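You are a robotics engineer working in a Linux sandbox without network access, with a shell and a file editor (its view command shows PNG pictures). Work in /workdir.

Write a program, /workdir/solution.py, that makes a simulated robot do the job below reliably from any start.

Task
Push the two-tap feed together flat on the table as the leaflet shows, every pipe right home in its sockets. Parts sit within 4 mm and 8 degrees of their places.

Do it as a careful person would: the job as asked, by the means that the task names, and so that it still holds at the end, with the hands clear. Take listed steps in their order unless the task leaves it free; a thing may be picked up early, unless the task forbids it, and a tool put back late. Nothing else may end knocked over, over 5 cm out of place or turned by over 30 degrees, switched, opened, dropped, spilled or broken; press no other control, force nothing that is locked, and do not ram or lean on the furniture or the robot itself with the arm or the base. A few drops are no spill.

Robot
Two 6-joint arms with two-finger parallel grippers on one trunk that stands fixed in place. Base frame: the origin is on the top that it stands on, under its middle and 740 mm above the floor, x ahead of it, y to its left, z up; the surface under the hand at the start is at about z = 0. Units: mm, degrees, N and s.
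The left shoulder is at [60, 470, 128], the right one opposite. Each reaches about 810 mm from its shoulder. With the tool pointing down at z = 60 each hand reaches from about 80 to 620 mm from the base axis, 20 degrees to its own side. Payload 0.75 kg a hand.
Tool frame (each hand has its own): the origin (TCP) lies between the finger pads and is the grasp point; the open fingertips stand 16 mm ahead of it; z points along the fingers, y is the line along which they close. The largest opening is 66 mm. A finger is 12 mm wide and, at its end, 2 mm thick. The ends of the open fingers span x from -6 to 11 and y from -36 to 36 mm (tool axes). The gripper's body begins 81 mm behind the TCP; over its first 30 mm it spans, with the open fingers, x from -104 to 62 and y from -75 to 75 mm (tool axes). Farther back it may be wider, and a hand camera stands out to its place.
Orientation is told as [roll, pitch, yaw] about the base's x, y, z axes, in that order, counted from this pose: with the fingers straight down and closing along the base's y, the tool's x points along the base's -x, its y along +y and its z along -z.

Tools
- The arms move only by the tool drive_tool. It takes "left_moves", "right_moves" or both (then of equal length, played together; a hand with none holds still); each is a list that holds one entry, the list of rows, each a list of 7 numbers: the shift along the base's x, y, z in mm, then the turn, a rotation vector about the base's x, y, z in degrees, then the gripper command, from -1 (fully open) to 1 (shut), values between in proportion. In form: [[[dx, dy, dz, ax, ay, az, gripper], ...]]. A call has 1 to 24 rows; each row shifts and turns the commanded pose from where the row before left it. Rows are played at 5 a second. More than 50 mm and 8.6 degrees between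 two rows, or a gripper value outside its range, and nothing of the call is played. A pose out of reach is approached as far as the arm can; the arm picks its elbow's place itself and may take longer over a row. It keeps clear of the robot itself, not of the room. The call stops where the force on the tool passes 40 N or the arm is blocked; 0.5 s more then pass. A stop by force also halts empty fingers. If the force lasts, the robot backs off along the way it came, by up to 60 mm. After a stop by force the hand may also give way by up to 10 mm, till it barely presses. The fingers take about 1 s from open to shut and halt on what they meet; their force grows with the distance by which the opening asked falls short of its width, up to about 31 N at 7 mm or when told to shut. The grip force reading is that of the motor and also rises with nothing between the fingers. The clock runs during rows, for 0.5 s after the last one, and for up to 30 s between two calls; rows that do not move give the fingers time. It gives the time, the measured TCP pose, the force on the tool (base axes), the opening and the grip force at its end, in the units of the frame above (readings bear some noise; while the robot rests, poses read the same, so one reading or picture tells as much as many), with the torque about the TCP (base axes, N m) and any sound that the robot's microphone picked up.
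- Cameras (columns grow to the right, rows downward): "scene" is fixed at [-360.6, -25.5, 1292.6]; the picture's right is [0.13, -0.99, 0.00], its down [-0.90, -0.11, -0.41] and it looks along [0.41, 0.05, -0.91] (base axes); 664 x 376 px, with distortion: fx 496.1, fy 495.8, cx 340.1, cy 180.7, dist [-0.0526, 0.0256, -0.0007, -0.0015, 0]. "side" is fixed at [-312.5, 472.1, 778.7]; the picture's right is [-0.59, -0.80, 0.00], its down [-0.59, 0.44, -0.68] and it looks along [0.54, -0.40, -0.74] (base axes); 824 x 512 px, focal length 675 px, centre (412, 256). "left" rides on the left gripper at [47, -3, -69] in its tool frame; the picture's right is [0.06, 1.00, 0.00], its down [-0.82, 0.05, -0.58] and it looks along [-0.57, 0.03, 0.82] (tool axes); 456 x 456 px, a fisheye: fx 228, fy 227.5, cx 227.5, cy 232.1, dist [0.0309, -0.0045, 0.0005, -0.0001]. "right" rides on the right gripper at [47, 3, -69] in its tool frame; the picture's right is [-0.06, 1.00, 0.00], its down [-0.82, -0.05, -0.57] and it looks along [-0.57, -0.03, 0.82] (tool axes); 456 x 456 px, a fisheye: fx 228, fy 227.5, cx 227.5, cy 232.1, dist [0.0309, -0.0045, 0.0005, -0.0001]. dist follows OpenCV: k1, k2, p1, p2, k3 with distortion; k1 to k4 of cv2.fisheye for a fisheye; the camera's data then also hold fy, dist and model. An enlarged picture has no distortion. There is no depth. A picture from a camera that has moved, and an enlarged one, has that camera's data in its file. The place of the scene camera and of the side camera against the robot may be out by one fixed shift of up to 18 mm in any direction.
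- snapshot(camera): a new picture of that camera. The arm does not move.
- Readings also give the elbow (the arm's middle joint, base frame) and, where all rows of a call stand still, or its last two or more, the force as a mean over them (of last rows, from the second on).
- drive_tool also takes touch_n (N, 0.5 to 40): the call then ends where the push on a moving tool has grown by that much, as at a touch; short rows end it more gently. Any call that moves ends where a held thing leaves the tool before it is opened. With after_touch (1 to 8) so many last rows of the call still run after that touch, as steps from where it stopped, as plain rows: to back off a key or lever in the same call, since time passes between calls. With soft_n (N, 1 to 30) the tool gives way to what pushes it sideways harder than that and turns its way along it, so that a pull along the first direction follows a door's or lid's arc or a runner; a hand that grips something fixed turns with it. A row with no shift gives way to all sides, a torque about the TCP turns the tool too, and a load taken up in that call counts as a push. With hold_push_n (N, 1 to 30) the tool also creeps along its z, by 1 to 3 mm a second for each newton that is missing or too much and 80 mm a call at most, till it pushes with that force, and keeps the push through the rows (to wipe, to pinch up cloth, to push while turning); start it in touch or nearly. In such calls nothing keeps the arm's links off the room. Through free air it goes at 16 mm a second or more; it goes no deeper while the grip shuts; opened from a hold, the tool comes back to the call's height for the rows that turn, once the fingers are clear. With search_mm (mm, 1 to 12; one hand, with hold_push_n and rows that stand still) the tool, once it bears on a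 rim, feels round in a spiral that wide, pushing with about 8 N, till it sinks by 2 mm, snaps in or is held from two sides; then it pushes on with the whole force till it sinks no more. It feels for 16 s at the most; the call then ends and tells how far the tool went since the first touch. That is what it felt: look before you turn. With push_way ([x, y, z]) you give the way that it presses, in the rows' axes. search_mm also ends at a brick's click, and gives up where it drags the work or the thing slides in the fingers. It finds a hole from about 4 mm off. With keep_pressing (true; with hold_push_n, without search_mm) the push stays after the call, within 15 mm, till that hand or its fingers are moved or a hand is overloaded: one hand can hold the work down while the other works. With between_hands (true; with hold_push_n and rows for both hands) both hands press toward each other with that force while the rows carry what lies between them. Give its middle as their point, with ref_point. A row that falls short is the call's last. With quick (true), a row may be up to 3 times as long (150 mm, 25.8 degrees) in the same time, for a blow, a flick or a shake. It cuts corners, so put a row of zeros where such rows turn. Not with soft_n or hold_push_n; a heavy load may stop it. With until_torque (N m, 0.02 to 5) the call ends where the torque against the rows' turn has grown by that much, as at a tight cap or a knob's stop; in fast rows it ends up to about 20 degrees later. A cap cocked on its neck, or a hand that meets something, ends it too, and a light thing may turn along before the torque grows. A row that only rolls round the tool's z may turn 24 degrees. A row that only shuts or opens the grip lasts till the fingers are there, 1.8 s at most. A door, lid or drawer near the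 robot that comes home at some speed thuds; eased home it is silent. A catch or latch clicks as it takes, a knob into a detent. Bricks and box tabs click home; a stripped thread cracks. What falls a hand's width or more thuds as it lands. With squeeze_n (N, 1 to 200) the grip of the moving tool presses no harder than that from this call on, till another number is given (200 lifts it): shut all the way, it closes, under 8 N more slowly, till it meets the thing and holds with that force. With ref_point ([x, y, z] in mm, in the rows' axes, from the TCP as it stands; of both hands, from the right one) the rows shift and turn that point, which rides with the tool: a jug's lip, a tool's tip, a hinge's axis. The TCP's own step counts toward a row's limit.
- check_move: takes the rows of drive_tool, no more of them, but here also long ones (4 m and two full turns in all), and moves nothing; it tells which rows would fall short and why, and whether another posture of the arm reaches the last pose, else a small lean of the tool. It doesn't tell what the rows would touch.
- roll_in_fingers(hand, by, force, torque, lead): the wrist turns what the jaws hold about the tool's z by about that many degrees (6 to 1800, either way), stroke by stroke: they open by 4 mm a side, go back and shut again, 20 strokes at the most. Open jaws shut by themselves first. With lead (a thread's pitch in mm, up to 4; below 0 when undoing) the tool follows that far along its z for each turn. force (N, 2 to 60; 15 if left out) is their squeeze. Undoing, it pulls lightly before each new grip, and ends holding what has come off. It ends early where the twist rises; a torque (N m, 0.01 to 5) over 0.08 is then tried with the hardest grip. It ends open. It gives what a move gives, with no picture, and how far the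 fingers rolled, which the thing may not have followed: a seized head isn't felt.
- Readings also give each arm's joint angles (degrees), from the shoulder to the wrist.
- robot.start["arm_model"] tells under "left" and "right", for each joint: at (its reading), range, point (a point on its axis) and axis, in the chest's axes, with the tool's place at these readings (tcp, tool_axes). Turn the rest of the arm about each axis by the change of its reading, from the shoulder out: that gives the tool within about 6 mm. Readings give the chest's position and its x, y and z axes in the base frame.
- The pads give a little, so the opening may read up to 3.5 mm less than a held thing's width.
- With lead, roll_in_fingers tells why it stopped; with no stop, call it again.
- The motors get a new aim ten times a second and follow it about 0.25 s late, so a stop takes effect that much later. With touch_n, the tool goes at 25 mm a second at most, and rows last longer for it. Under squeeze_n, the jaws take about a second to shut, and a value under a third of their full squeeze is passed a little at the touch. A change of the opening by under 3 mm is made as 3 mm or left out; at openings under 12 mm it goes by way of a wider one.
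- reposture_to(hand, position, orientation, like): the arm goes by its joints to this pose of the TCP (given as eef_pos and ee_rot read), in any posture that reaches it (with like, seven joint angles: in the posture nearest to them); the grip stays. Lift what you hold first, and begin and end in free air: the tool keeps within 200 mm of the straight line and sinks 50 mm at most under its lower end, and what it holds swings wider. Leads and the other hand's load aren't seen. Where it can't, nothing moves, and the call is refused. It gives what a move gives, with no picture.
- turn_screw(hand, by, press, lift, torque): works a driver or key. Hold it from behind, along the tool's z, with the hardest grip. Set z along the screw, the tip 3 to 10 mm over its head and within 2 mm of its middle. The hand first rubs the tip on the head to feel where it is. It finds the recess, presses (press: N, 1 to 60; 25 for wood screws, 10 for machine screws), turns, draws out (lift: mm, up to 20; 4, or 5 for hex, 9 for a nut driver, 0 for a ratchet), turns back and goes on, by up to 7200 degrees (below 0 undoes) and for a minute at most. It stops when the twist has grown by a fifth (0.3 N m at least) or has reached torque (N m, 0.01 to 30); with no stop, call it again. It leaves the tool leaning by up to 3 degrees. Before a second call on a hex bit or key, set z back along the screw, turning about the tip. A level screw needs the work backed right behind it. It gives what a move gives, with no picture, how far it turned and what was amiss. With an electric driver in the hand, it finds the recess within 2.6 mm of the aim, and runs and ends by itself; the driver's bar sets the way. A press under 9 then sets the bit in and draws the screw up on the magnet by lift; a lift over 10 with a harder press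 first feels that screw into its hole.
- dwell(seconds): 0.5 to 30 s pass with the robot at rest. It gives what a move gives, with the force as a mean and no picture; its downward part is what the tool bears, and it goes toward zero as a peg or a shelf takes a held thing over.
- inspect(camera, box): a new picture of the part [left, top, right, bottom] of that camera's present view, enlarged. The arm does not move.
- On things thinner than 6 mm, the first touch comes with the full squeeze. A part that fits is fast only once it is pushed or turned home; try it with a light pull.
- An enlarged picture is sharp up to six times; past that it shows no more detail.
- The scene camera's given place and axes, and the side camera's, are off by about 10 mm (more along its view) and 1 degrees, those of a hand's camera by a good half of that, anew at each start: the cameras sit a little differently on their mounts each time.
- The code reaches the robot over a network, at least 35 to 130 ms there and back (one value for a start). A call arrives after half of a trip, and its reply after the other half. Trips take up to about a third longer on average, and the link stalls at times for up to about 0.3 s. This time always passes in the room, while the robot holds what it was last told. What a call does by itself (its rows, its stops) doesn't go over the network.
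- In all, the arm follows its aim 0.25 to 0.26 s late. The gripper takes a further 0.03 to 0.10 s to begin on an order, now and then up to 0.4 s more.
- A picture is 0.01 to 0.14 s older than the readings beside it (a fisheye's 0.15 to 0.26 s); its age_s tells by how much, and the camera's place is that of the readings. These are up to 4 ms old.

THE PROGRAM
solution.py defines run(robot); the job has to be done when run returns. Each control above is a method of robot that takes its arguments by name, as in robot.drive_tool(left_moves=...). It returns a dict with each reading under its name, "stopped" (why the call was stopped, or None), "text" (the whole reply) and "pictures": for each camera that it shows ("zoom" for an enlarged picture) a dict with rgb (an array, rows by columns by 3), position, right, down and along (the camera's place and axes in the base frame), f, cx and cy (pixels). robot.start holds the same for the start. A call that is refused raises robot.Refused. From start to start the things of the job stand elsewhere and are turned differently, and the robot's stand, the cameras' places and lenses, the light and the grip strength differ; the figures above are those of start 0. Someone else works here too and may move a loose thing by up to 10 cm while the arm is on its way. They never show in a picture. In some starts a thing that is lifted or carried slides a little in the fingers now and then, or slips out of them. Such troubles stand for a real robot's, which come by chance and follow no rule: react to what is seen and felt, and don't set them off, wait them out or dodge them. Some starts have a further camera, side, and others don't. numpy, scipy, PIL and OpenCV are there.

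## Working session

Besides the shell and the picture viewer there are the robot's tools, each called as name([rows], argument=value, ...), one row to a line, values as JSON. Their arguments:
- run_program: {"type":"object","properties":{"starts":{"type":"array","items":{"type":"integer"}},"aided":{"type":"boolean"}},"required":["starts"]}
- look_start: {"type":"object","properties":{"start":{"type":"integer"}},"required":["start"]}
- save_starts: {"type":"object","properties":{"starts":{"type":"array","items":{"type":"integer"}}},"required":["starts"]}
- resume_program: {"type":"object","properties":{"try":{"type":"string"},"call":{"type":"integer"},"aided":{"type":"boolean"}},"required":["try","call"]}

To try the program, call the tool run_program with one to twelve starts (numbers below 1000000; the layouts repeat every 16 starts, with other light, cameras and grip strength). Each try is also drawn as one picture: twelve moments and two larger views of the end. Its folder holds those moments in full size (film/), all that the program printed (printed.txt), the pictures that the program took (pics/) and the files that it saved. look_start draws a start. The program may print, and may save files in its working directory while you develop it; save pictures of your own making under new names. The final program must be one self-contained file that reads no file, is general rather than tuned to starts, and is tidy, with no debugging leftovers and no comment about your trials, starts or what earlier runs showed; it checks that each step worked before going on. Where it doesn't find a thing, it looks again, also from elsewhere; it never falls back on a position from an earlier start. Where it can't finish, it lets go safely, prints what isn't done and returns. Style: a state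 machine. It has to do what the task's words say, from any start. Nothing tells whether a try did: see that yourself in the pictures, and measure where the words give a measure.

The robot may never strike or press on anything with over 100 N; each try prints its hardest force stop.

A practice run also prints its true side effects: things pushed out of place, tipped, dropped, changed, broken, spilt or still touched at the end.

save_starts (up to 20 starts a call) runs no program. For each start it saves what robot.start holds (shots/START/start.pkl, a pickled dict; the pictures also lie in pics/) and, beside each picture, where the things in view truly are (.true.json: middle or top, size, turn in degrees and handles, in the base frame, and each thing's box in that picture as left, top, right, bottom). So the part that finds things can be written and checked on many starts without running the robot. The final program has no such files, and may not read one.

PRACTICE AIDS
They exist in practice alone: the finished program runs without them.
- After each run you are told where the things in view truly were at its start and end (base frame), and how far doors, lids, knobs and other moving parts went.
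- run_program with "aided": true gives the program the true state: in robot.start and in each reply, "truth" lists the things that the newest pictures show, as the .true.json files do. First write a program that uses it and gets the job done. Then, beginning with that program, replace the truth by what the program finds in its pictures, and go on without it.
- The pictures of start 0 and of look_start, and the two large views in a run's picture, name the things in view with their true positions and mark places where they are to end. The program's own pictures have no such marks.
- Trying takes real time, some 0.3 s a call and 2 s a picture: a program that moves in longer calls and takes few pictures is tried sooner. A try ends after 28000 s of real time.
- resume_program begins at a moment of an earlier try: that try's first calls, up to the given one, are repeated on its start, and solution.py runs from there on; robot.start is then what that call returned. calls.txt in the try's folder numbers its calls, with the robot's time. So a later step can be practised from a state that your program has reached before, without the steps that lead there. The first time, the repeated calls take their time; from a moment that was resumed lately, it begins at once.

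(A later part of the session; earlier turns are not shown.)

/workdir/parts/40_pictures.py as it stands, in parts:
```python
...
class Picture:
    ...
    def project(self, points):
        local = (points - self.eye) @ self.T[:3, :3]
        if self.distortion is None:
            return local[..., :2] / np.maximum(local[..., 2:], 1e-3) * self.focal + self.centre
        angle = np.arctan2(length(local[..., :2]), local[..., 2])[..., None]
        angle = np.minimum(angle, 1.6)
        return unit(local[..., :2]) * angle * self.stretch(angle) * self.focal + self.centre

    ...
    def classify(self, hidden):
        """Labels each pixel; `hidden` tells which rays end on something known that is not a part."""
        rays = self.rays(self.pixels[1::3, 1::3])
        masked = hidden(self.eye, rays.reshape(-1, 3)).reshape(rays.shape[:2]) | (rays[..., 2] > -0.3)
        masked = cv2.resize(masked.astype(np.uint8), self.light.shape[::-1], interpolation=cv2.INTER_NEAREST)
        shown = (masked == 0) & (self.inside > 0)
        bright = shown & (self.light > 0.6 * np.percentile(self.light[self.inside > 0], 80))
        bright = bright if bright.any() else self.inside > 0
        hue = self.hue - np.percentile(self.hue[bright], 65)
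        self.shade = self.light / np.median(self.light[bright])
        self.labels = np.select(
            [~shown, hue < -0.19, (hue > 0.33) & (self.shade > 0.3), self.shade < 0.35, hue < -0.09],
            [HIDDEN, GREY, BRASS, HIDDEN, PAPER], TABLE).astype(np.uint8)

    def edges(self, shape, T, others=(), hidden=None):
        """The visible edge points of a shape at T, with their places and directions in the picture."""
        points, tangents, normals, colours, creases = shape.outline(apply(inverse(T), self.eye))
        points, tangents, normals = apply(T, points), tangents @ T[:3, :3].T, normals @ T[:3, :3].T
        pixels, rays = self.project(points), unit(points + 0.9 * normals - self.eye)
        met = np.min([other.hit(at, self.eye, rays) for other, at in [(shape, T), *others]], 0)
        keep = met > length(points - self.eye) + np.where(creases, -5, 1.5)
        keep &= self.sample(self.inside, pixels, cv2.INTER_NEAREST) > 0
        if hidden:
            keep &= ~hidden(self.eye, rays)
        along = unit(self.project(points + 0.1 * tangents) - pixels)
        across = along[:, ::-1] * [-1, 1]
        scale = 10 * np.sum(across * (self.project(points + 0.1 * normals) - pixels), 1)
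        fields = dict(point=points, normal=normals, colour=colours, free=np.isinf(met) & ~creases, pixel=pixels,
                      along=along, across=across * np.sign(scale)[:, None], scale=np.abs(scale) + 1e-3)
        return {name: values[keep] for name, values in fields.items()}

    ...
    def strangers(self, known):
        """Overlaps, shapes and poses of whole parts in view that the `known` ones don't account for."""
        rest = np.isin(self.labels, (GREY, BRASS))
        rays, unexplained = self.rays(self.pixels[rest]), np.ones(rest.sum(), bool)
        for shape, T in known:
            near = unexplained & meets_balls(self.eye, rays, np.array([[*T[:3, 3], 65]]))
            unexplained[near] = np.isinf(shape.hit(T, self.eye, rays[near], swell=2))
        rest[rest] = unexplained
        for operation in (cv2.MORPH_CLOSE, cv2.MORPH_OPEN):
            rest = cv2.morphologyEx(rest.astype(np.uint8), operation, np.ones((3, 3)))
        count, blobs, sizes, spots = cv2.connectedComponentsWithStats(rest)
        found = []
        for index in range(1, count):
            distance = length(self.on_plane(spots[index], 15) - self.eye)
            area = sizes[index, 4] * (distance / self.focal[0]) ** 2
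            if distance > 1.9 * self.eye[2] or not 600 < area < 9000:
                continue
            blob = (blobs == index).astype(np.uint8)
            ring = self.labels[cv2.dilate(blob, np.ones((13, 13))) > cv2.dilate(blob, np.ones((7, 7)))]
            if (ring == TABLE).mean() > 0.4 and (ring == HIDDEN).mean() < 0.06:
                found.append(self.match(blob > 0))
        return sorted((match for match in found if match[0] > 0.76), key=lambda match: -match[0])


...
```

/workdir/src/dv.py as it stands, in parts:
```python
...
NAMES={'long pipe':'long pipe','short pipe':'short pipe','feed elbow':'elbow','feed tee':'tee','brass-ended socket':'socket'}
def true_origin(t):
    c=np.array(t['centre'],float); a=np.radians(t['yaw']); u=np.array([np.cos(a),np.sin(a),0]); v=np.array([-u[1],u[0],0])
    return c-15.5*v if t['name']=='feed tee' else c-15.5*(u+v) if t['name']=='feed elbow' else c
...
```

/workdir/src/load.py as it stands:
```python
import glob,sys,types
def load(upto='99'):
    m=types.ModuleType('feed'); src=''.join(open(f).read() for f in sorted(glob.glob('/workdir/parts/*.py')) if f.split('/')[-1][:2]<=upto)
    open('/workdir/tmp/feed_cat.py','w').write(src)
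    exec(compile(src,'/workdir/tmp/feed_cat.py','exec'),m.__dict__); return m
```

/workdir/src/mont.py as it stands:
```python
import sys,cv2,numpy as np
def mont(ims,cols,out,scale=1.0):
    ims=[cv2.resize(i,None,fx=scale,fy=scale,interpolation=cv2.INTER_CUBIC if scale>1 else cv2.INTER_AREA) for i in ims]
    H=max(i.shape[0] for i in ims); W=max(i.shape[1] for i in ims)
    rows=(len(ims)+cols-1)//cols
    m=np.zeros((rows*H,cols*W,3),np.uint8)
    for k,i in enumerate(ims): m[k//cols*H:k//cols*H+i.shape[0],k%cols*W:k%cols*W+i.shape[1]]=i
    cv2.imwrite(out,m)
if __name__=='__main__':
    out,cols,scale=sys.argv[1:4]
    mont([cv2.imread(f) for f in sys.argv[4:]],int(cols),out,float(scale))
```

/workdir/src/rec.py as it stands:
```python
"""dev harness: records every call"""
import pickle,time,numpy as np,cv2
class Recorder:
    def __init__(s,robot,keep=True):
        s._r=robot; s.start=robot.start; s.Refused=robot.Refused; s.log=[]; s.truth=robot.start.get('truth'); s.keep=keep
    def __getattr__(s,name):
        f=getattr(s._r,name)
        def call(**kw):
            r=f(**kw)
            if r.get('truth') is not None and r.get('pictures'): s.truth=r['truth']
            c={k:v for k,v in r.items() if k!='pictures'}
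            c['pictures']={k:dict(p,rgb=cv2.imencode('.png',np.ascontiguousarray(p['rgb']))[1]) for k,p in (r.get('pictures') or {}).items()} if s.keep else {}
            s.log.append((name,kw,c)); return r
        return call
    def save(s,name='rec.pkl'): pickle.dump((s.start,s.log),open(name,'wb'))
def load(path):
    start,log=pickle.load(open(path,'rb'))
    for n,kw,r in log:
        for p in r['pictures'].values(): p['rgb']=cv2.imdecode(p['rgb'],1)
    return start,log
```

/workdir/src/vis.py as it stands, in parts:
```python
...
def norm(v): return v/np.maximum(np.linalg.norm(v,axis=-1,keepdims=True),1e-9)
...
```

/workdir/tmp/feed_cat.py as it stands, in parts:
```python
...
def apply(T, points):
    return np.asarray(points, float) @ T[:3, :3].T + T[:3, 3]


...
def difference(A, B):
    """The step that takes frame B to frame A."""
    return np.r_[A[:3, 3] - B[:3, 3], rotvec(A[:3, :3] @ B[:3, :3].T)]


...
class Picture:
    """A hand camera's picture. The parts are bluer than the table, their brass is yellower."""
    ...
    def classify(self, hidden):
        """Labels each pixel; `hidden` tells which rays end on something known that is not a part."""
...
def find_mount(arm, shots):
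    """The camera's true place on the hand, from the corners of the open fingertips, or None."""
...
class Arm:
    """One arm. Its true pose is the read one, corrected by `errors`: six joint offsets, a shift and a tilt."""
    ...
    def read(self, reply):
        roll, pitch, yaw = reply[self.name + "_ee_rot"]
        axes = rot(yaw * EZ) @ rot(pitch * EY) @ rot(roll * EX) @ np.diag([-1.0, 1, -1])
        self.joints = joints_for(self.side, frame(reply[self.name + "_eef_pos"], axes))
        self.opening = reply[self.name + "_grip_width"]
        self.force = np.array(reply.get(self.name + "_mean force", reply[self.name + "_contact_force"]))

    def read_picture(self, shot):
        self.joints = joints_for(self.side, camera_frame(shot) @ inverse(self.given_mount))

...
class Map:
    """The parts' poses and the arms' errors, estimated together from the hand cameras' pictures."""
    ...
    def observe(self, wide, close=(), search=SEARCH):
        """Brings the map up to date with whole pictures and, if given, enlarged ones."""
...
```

```bash
cd /workdir; head -c 500 shots/0/pics/000_left.true.json; echo; python - <<'EOF'
import sys,pickle,json,glob; sys.path.insert(0,'src')
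import load; from dv import *
F=load.load('60')
for n in range(16):
    st=pickle.load(open(f'shots/{n}/start.pkl','rb'))
    arms=[F.Arm(h,i,st) for i,h in enumerate(('left','right'))]; M=F.Map(arms); out=[]
    for a in arms:
        p=F.Picture(st['pictures'][a.name],a); p.classify(M.hidden)
        f=glob.glob(f'shots/{n}/pics/*_{a.name}.true.json')[0]; tr=json.load(open(f)); tr=tr if isinstance(tr,list) else tr.get('things',tr)
        t0=np.median(p.hue[p.labels==0]); h=p.hue-t0; d={}
        for t in tr:
            bx=[v for k,v in t.items() if 'box' in k or 'pic' in k]
            if not bx: continue
            bx=bx[0]; bx=list(bx.values())[0] if isinstance(bx,dict) else bx
            l,tp,r,b=[max(0,int(x)) for x in bx]; m=(p.labels[tp:b,l:r]!=4); v=h[tp:b,l:r][m]
            if m.size<300 or m.mean()<0.9: continue
            k='pipe' if 'pipe' in t['name'] else 'fit' if t['name'] in('feed elbow','feed tee') else 'so' if 'socket' in t['name'] else None
            if k: d.setdefault(k,[]).append(np.percentile(v,12))
            if k=='so': d.setdefault('br',[]).append(np.percentile(v,93))
        out.append('tab %.2f sd %.2f L%3d '%(t0,np.std(h[p.labels==0]),np.median(p.light[p.labels==0]))+' '.join('%s %.2f'%(k,np.median(v)) for k,v in sorted(d.items())))
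    print(n,'%-62s | %s'%tuple(out))
EOF
```

```text
{"time_s": 0.0, "things": [{"name": "feed tee", "centre": [64.0, 223.0, 16.0], "size": [92.0, 63.0, 32.0], "yaw": -48.0, "tilt": 0, "foot_top_z": [0.0, 32.0]}, {"name": "long pipe", "centre": [350.0, 149.0, 13.0], "size": [26.0, 26.0, 100.0], "yaw": -107.0, "tilt": 90, "foot_top_z": [0.0, 26.0], "box": [95, 68, 131, 151]}, {"name": "feed elbow", "centre": [363.0, 329.0, 16.0], "size": [63.0, 63.0, 32.0], "yaw": -63.0, "tilt": 0, "foot_top_z": [0.0, 32.0], "box": [217, 94, 287, 144]}, {"name": "s
0 tab 0.32 sd 0.04 L160 fit -0.36 pipe -0.35                     | tab 0.42 sd 0.03 L144 br 0.49 fit -0.35 pipe -0.35 so -0.36
1 tab 0.27 sd 0.06 L163 br 0.61 pipe -0.24 so -0.23              | tab 0.26 sd 0.05 L186 pipe -0.16
2 tab 0.38 sd 0.06 L174 fit -0.30 pipe -0.26                     | tab 0.33 sd 0.05 L212 br 0.59 fit -0.26 pipe -0.26 so -0.04
3 tab 0.46 sd 0.04 L149 fit -0.38 pipe -0.38                     | tab 0.45 sd 0.04 L129 br 0.48 fit -0.39 pipe -0.36 so -0.22
4 tab 0.18 sd 0.04 L179 br 0.60 pipe -0.25 so -0.27              | tab 0.19 sd 0.04 L170 fit -0.26
5 tab 0.22 sd 0.03 L181                                          | tab 0.25 sd 0.03 L148 fit -0.29 pipe -0.30
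6 tab 0.16 sd 0.04 L166 fit -0.29 pipe -0.28                     | tab 0.20 sd 0.03 L175 br 0.50 fit -0.29 pipe -0.28 so -0.28
7 tab 0.16 sd 0.04 L161 pipe -0.31                               | tab 0.19 sd 0.04 L177 br 0.50 pipe -0.31 so -0.25
8 tab 0.25 sd 0.04 L177 fit -0.26 pipe -0.26                     | tab 0.26 sd 0.03 L170 fit -0.27
9 tab 0.37 sd 0.04 L126 fit -0.34 pipe -0.35                     | tab 0.33 sd 0.04 L174 fit -0.33 pipe -0.32
10 tab 0.30 sd 0.04 L171 fit -0.29 pipe -0.29                     | tab 0.32 sd 0.04 L169 br 0.46 fit -0.29 pipe -0.29 so -0.24
11 tab 0.26 sd 0.03 L183 fit -0.27 pipe -0.27                     | tab 0.22 sd 0.04 L183 pipe -0.25
12 tab 0.34 sd 0.04 L162 fit -0.31 pipe -0.32                     | tab 0.37 sd 0.04 L170 br 0.46 fit -0.31 pipe -0.31 so -0.31
13 tab 0.24 sd 0.04 L169 fit -0.27 pipe -0.27                     | tab 0.24 sd 0.05 L180 fit -0.28 pipe -0.29
14 tab 0.30 sd 0.05 L151 fit -0.31 pipe -0.31                     | tab 0.24 sd 0.04 L158 br 0.53 pipe -0.28 so -0.26
15 tab 0.17 sd 0.04 L196                                          | tab 0.17 sd 0.05 L183 br 0.46 fit -0.27 pipe -0.23 so -0.17
```

```bash
cd /workdir; python - <<'EOF'
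p='parts/40_pictures.py'; s=open(p).read()
a=s.index("        hue = self.hue - np.percentile"); b=s.index("    def edges(self, shape")
s=s[:a]+'''        blue = np.percentile(self.hue[bright], 60) - self.hue
        peak = np.minimum(cv2.dilate(blue, np.ones((7, 7))), 0.4)
        base = np.clip(cv2.erode(blue, np.ones((9, 9))), 0, 0.1)
        self.shade = self.light / np.median(self.light[bright])
        self.labels = np.select([~shown, (peak > 0.16) & (blue > 0.38 * peak + 0.62 * base),
                                 (blue < -0.25) & (self.shade > 0.3), self.shade < 0.35, blue > 0.09],
                                [HIDDEN, GREY, BRASS, HIDDEN, PAPER], TABLE).astype(np.uint8)

'''+s[b:]
s=s.replace('''        for operation in (cv2.MORPH_CLOSE, cv2.MORPH_OPEN):
            rest = cv2.morphologyEx(rest.astype(np.uint8), operation, np.ones((3, 3)))
''','''        for operation, size in ((cv2.MORPH_OPEN, 2), (cv2.MORPH_CLOSE, 5), (cv2.MORPH_OPEN, 5)):
            rest = cv2.morphologyEx(rest.astype(np.uint8), operation, np.ones((size, size)))
''').replace("((cv2.MORPH_OPEN, 2), (cv2.MORPH_CLOSE, 5), (cv2.MORPH_OPEN, 5))","((cv2.MORPH_CLOSE, 5), (cv2.MORPH_OPEN, 3))")
open(p,'w').write(s)
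EOF
python tmp/surv.py 32 runs/013_start{0,5,11,4}/rec.pkl | grep -v '^left\|^right'
```

```text
runs/013_start0/rec.pkl [3, 7, 9, 10, 10, 10, 9, 10, 10, 10, 10, 10, 10, 10, 10, 10, 10, 10, 10, 10, 10, 10, 10, 10, 10, 10, 10, 10, 10, 10, 10, 10] 
 te0.86 sh0.75 lo0.92 so0.81 sh0.46 lo0.94 so0.91 sh0.93 so0.92 sh0.92 sh0.93 so0.21 el0.89 el0.90 sh0.87 so0.91 so0.92 sh0.89 el0.89 lo0.90 lo0.94 el0.91 el0.92 so0.91 te0.89 sh0.94 lo0.94 el0.89 sh0.88 so0.94 so0.91 so0.91 lo0.95 so0.92 so0.90 so0.92 sh0.90 so0.93 so0.54 el0.92 sh0.94 sh0.93 sh0.92 sh0.44 sh0.95 sh0.91 sh0.93 so0.95 sh0.94 el0.92 lo0.94 so0.64 sh0.85 sh0.93 lo0.93 sh0.85 so0.91 lo0.91 sh0.35 sh0.94 so0.78 lo0.91 sh0.91 sh0.49 lo0.96 sh0.78 so0.96 sh0.54 lo0.93 so0.94 
 [[ 3.7  3.9  2.1  4.8  1.7  6.4  7.1  6.5  6.1  8.4]
 [-2.6 -0.9 -1.5 -0.6  0.  -2.9 -0.9 -1.2 -1.4 -3.5]] [array([-1.3, -0.7,  0.3,  2.5,  0.4, -0.9,  0.2, -1.1, -1.9,  0.1,  1.2, -0. ]), array([ 0.7, -0.8,  0.7, -1.8, -2.1, -1.7, -2.6,  1.8, -2.9, -0.3,  0.5,  0.2])]
leaflet 0.93 [540.5  76.    0. ] -90.0 [535.0, 70.0, 133.0] -91.0 0.6s
runs/013_start5/rec.pkl [4, 7, 9, 9, 9, 10, 10, 10, 10, 10, 10, 10, 10, 10, 10, 10, 10, 10, 10, 10, 10, 10, 10, 10, 10, 10, 10, 10, 10, 10, 10, 10] 
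 sh0.54 sh0.91 so0.90 so0.92 el0.84 el0.73 el0.70 lo0.91 el0.87 lo0.94 sh0.87 so0.82 so0.68 el0.66 sh0.89 so0.93 so0.92 sh0.94 sh0.89 el0.80 sh0.54 lo0.93 lo0.93 el0.88 sh0.55 sh0.49 sh0.72 sh0.92 so0.90 so0.89 sh0.83 sh0.64 sh0.73 sh0.67 te0.92 sh0.77 el0.88 el0.73 el0.93 sh0.82 sh0.75 sh0.73 el0.73 el0.73 el0.91 so0.91 so0.89 sh0.94 sh0.90 sh0.28 el0.90 te0.88 sh0.44 sh0.71 so0.93 so0.90 so0.92 so0.94 sh0.35 el0.91 sh0.80 so0.90 so0.84 sh0.87 el0.90 te0.95 sh0.49 so0.94 el0.91 sh0.91 el0.90 
 [[ 2.3  3.5  3.4  2.8  3.1  2.2  1.7  2.7  2.   3.1]
 [-0.5  0.4 -0.3 -0.3 -0.7 -0.9 -0.9 -2.3 -1.4 -0.8]] [array([-0.9, -0.8,  0.6,  1.7,  0.1,  2.3, -2. , -1.1, -1.7, -0.1,  0.6,  0.3]), array([-0.5, -0.6,  0.7,  1.9, -0.5, -0.7, -1.1, -0.6, -2. , -0.3,  0.2, -0. ])]
leaflet 0.78 [-180.5  -44.     0. ] 90.0 [-173.0, -37.0, 133.0] 90.0 0.6s
runs/013_start11/rec.pkl [2, 6, 9, 10, 9, 10, 10, 10, 10, 10, 10, 10, 10, 10, 10, 10, 10, 10, 10, 10, 10, 10, 10, 10, 10, 10, 10, 10, 10, 10, 10, 10] 
 el0.88 el0.88 so0.44 sh0.88 so0.84 el0.88 lo0.88 so0.89 sh0.83 lo0.95 lo0.94 te0.83 so0.81 sh0.92 so0.90 te0.88 el0.84 lo0.87 lo0.88 sh0.36 lo0.93 el0.87 sh0.85 lo0.91 so0.89 so0.80 sh0.90 so0.66 sh0.85 te0.92 el0.87 so0.91 so0.85 te0.92 el0.89 lo0.93 lo0.91 so0.91 sh0.89 te0.94 so0.94 el0.92 so0.89 el0.95 so0.94 sh0.93 sh0.75 lo0.94 lo0.93 so0.89 sh0.92 so0.87 so0.84 sh0.93 lo0.91 so0.81 sh0.86 
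 [[ 1.7  2.4  2.7  2.9  2.8  2.9  2.1  2.2  2.   3. ]
 [ 0.2  0.3 -0.6 -0.4  0.4 -0.   0.2  0.3 -0.4 -0.2]] [array([-0.4, -0.6, -0.2, -0.4,  0.3,  3.1, -5. , -1.9, -2.2,  0.8,  1.4,  0. ]), array([ 0.5, -0.4, -0.2, -2.3,  0.2,  1.5, -5.2,  2.6, -4.2,  0.2,  0.7,  0.2])]
leaflet 0.91 [515.8 -20.2   0. ] -83.0 [514.0, -25.0, 133.0] -84.0 0.7s
runs/013_start4/rec.pkl [6, 8, 9, 9, 9, 10, 8, 9, 8, 10, 10, 10, 10, 10, 10, 10, 10, 10, 10, 10, 10, 10, 10, 10, 10, 10, 10, 10, 10, 10, 10, 10] 
 sh0.81 el0.81 so0.90 el0.78 so0.87 sh0.93 sh0.74 lo0.93 el0.93 te0.92 sh0.69 sh0.88 sh0.94 so0.90 sh0.68 te0.92 el0.81 sh0.66 sh0.37 sh0.80 sh0.92 so0.89 so0.92 sh0.82 sh0.80 sh0.64 sh0.63 sh0.39 lo0.85 lo0.86 sh0.79 sh0.80 sh0.77 sh0.66 lo0.80 so0.92 so0.89 sh0.68 sh0.81 sh0.44 el0.84 te0.86 lo0.84 el0.94 sh0.95 el0.92 lo0.89 lo0.89 el0.75 sh0.54 el0.87 sh0.67 el0.93 so0.91 te0.83 el0.94 so0.96 el0.92 so0.98 so0.95 lo0.52 lo0.91 so0.81 sh0.52 sh0.87 sh0.82 lo0.86 sh0.34 ?0.00 sh0.93 so0.91 te0.86 ?0.00 sh0.38 ?0.00 ?0.00 sh0.95 so0.94 sh0.81 el0.88 so0.88 el0.89 sh0.91 el0.91 
 [[ 3.5  3.6  4.5  4.   4.3  2.3  2.6  3.7  3.1  3.8]
 [-1.7 -3.9 -3.1 -0.9 -2.7  0.2 -0.1 -1.2 -0.5 -0.4]] [array([-1.1, -1.1,  0.4,  2.1,  0. , -2.5, -1.7,  0.1, -3.4, -0.3,  0.7,  0. ]), array([ 1. , -0.7,  0.6, -3. , -0.9,  0.6, -1.6,  2.3, -4.6,  0.5,  0.4,  0.2])]
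leaflet 0.87 [-196.4  -61.1    0. ] -267.0 [-187.0, -51.0, 133.0] 91.0 0.7s
```

View /workdir/tmp/a.png

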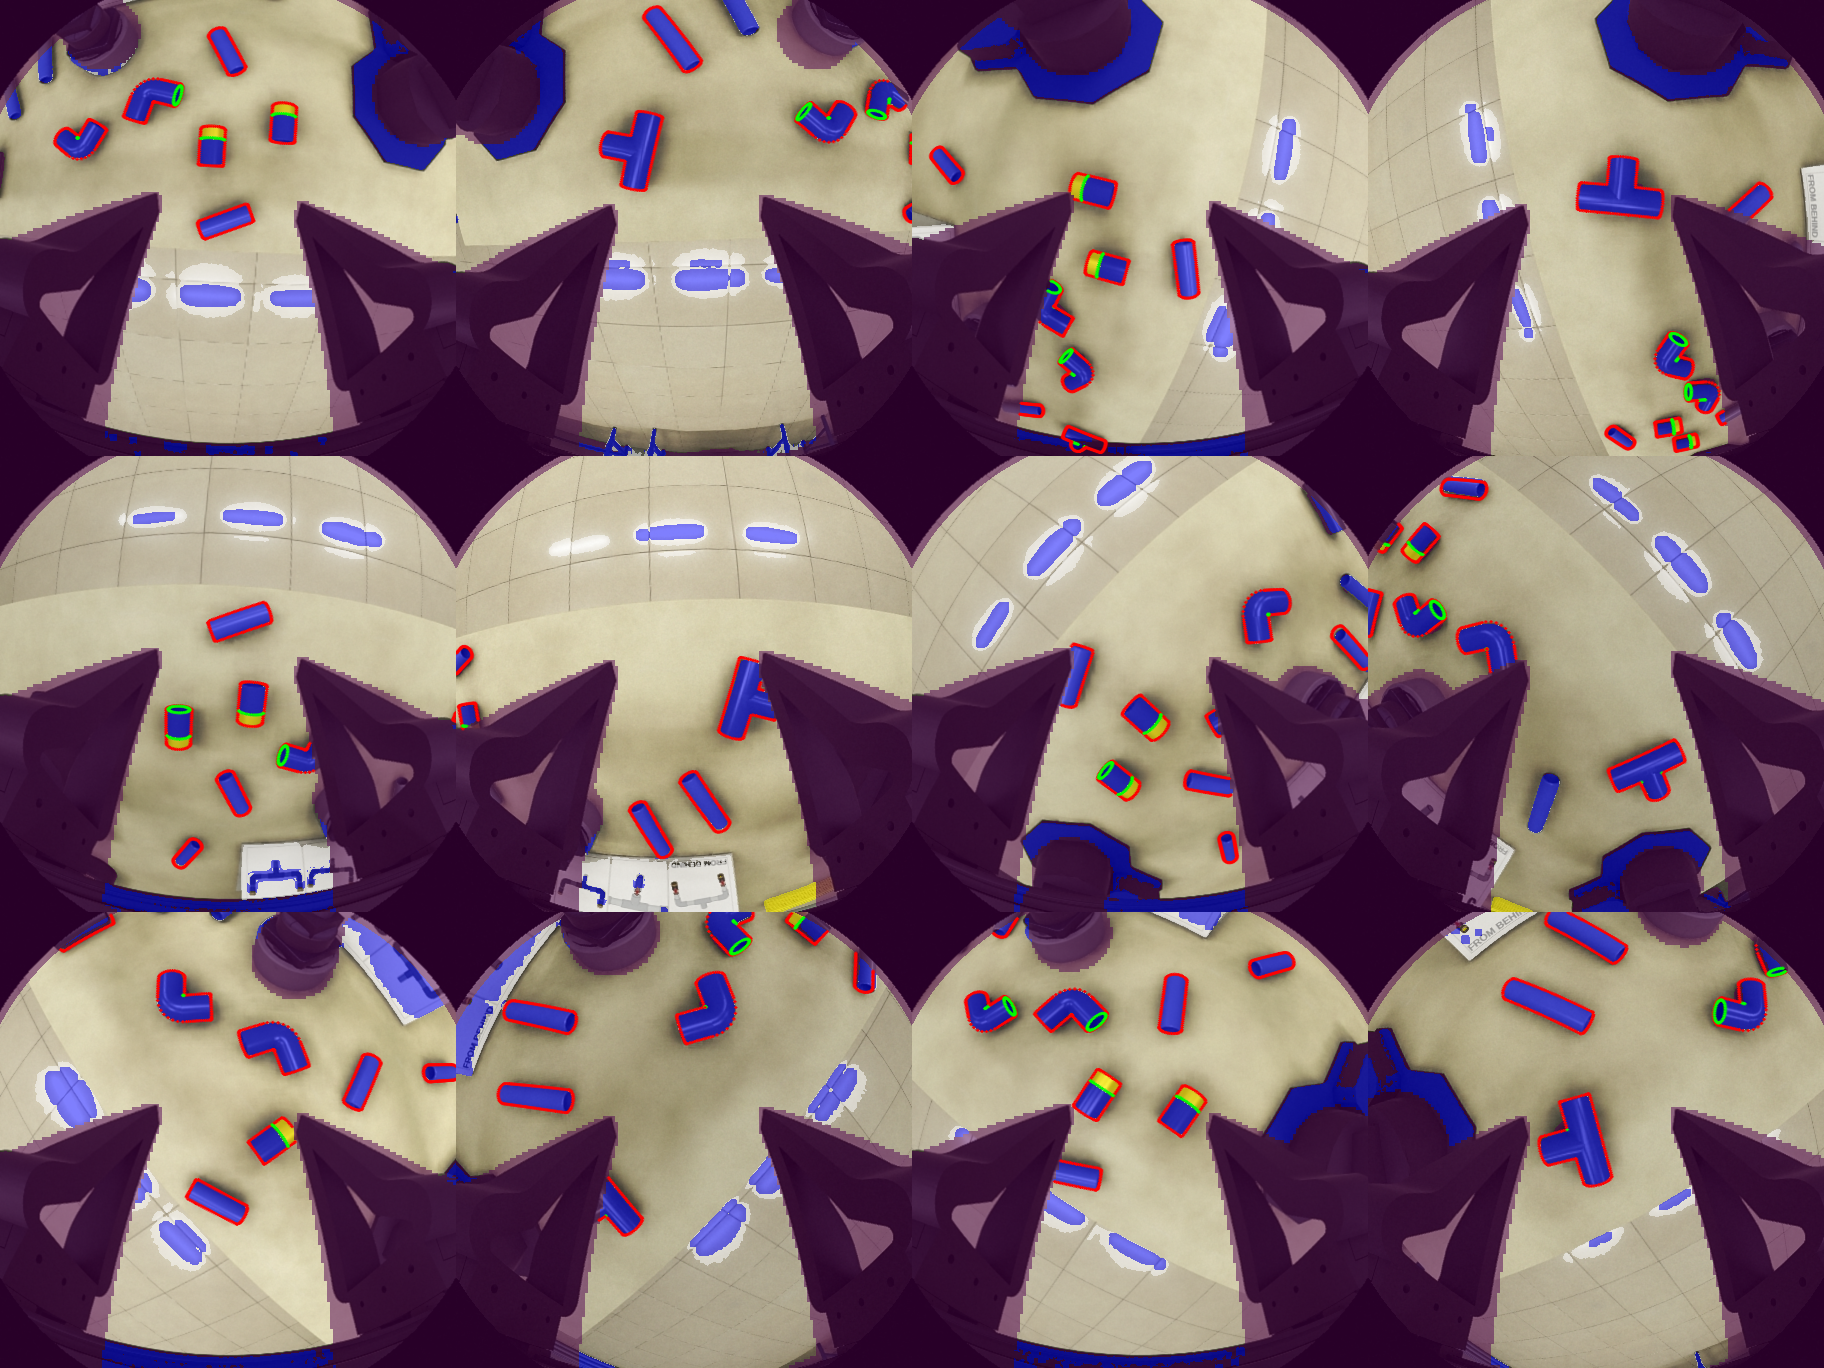

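```bash
cd /workdir; python - <<'EOF'
import sys,time; sys.path.insert(0,'src')
import rec,load
from dv import *
F=load.load('60')
om=F.Picture.match; L=[]
def match(s,b):
    r=om(s,b)
    if r[0]>0.74:
        u=b.astype(np.uint8); ring=cv2.dilate(u,np.ones((13,13)))>cv2.dilate(u,np.ones((7,7)))
        e=min([np.linalg.norm(r[2][:2,3]-true_origin(t)[:2]) for t in T if NAMES.get(t['name'])==r[1].name]+[999])
        L.append((e<35,np.median(s.light[b])/np.median(s.light[ring]),r[0]))
    return r
F.Picture.match=match
for n in (0,4,5,11):
    st,log=rec.load(f'runs/013_start{n}/rec.pkl'); T=[t for _,_,r in log for t in r.get('truth') or []]; L.clear()
    arms=[F.Arm(h,i,st) for i,h in enumerate(('left','right'))]; M=F.Map(arms); A={a.name:a for a in arms}
    for a in arms:
        S=[r['pictures'][a.name] for n,kw,r in log if n=='snapshot' and kw['camera']==a.name]
        a.mount=F.find_mount(a,S[3:6])
    for _,kw,r in log:
        if _=='drive_tool':
            for a in arms: a.read(r)
        else:
            a=A[kw['camera']]; shot=r['pictures'][a.name]; a.read_picture(shot); M.observe([F.Picture(shot,a)])
    X=np.array(L,float); np.set_printoptions(precision=2)
    print(n,'true ratio top',np.sort(X[X[:,0]>0,1])[-5:],'iou low',np.sort(X[X[:,0]>0,2])[:6],'false',X[X[:,0]==0,1:].T)
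EOF
```

```text
0 true ratio top [0.89 0.89 0.9  0.94 1.01] iou low [0.75 0.78 0.78 0.81 0.85 0.85] false []
4 true ratio top [0.87 0.9  0.91 0.93 1.03] iou low [0.78 0.79 0.8  0.81 0.81 0.81] false [[0.83 1.18 1.17 1.17 0.74 0.77 1.17 1.17 1.16 0.97]
 [0.74 0.8  0.79 0.8  0.77 0.81 0.81 0.86 0.75 0.9 ]]
5 true ratio top [0.86 0.88 0.88 0.88 0.92] iou low [0.77 0.8  0.8  0.82 0.83 0.84] false [[1.12 1.11]
 [0.82 0.75]]
11 true ratio top [0.92 0.92 0.94 0.98 1.  ] iou low [0.8  0.81 0.81 0.83 0.83 0.84] false [[0.6 ]
 [0.75]]
```

```bash
cd /workdir; python - <<'EOF'
p='parts/40_pictures.py'; s=open(p).read()
s=s.replace('''            ring = self.labels[cv2.dilate(blob, np.ones((13, 13))) > cv2.dilate(blob, np.ones((7, 7)))]
            if (ring == TABLE).mean() > 0.4 and (ring == HIDDEN).mean() < 0.06:
''','''            ring = cv2.dilate(blob, np.ones((13, 13))) > cv2.dilate(blob, np.ones((7, 7)))
            glare = np.median(self.light[blob > 0]) > 1.05 * np.median(self.light[ring])
            if (self.labels[ring] == TABLE).mean() > 0.4 and (self.labels[ring] == HIDDEN).mean() < 0.06 and not glare:
''').replace("match[0] > 0.76","match[0] > 0.8")
open(p,'w').write(s)
import sys; sys.path.insert(0,'src')
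import rec,load
from dv import *
F=load.load('60')
st,log=rec.load('runs/013_start5/rec.pkl'); a=F.Arm('right',1,st)
S=[r['pictures'][a.name] for n,kw,r in log if n=='snapshot' and kw['camera']==a.name]
ims=[]
for sel in (S[:3],S[3:6],S[:6]):
    light=np.max([shot["rgb"].mean(2) / np.percentile(shot["rgb"].mean(2), 80) for shot in sel], 0)
    im=cv2.cvtColor(np.clip(light*200,0,255).astype(np.uint8),cv2.COLOR_GRAY2BGR); p=F.Picture(sel[0],a)
    for s in(-1,1): cv2.circle(im,tuple(p.project(F.apply(a.tool,F.FINGER_CORNER*[1,s,1])).astype(int).tolist()),2,(0,0,255),-1)
    ims.append(im[120:280,80:380]); m=F.find_mount(a,sel); print(None if m is None else F.difference(m,a.mount))
mont(ims,3,'tmp/a.png',2)
EOF
```

```text
None
[  4.7   4.4 -17.3  -0.    0.    0.1]
[  4.4   4.5 -17.    0.   -0.   -0. ]
```

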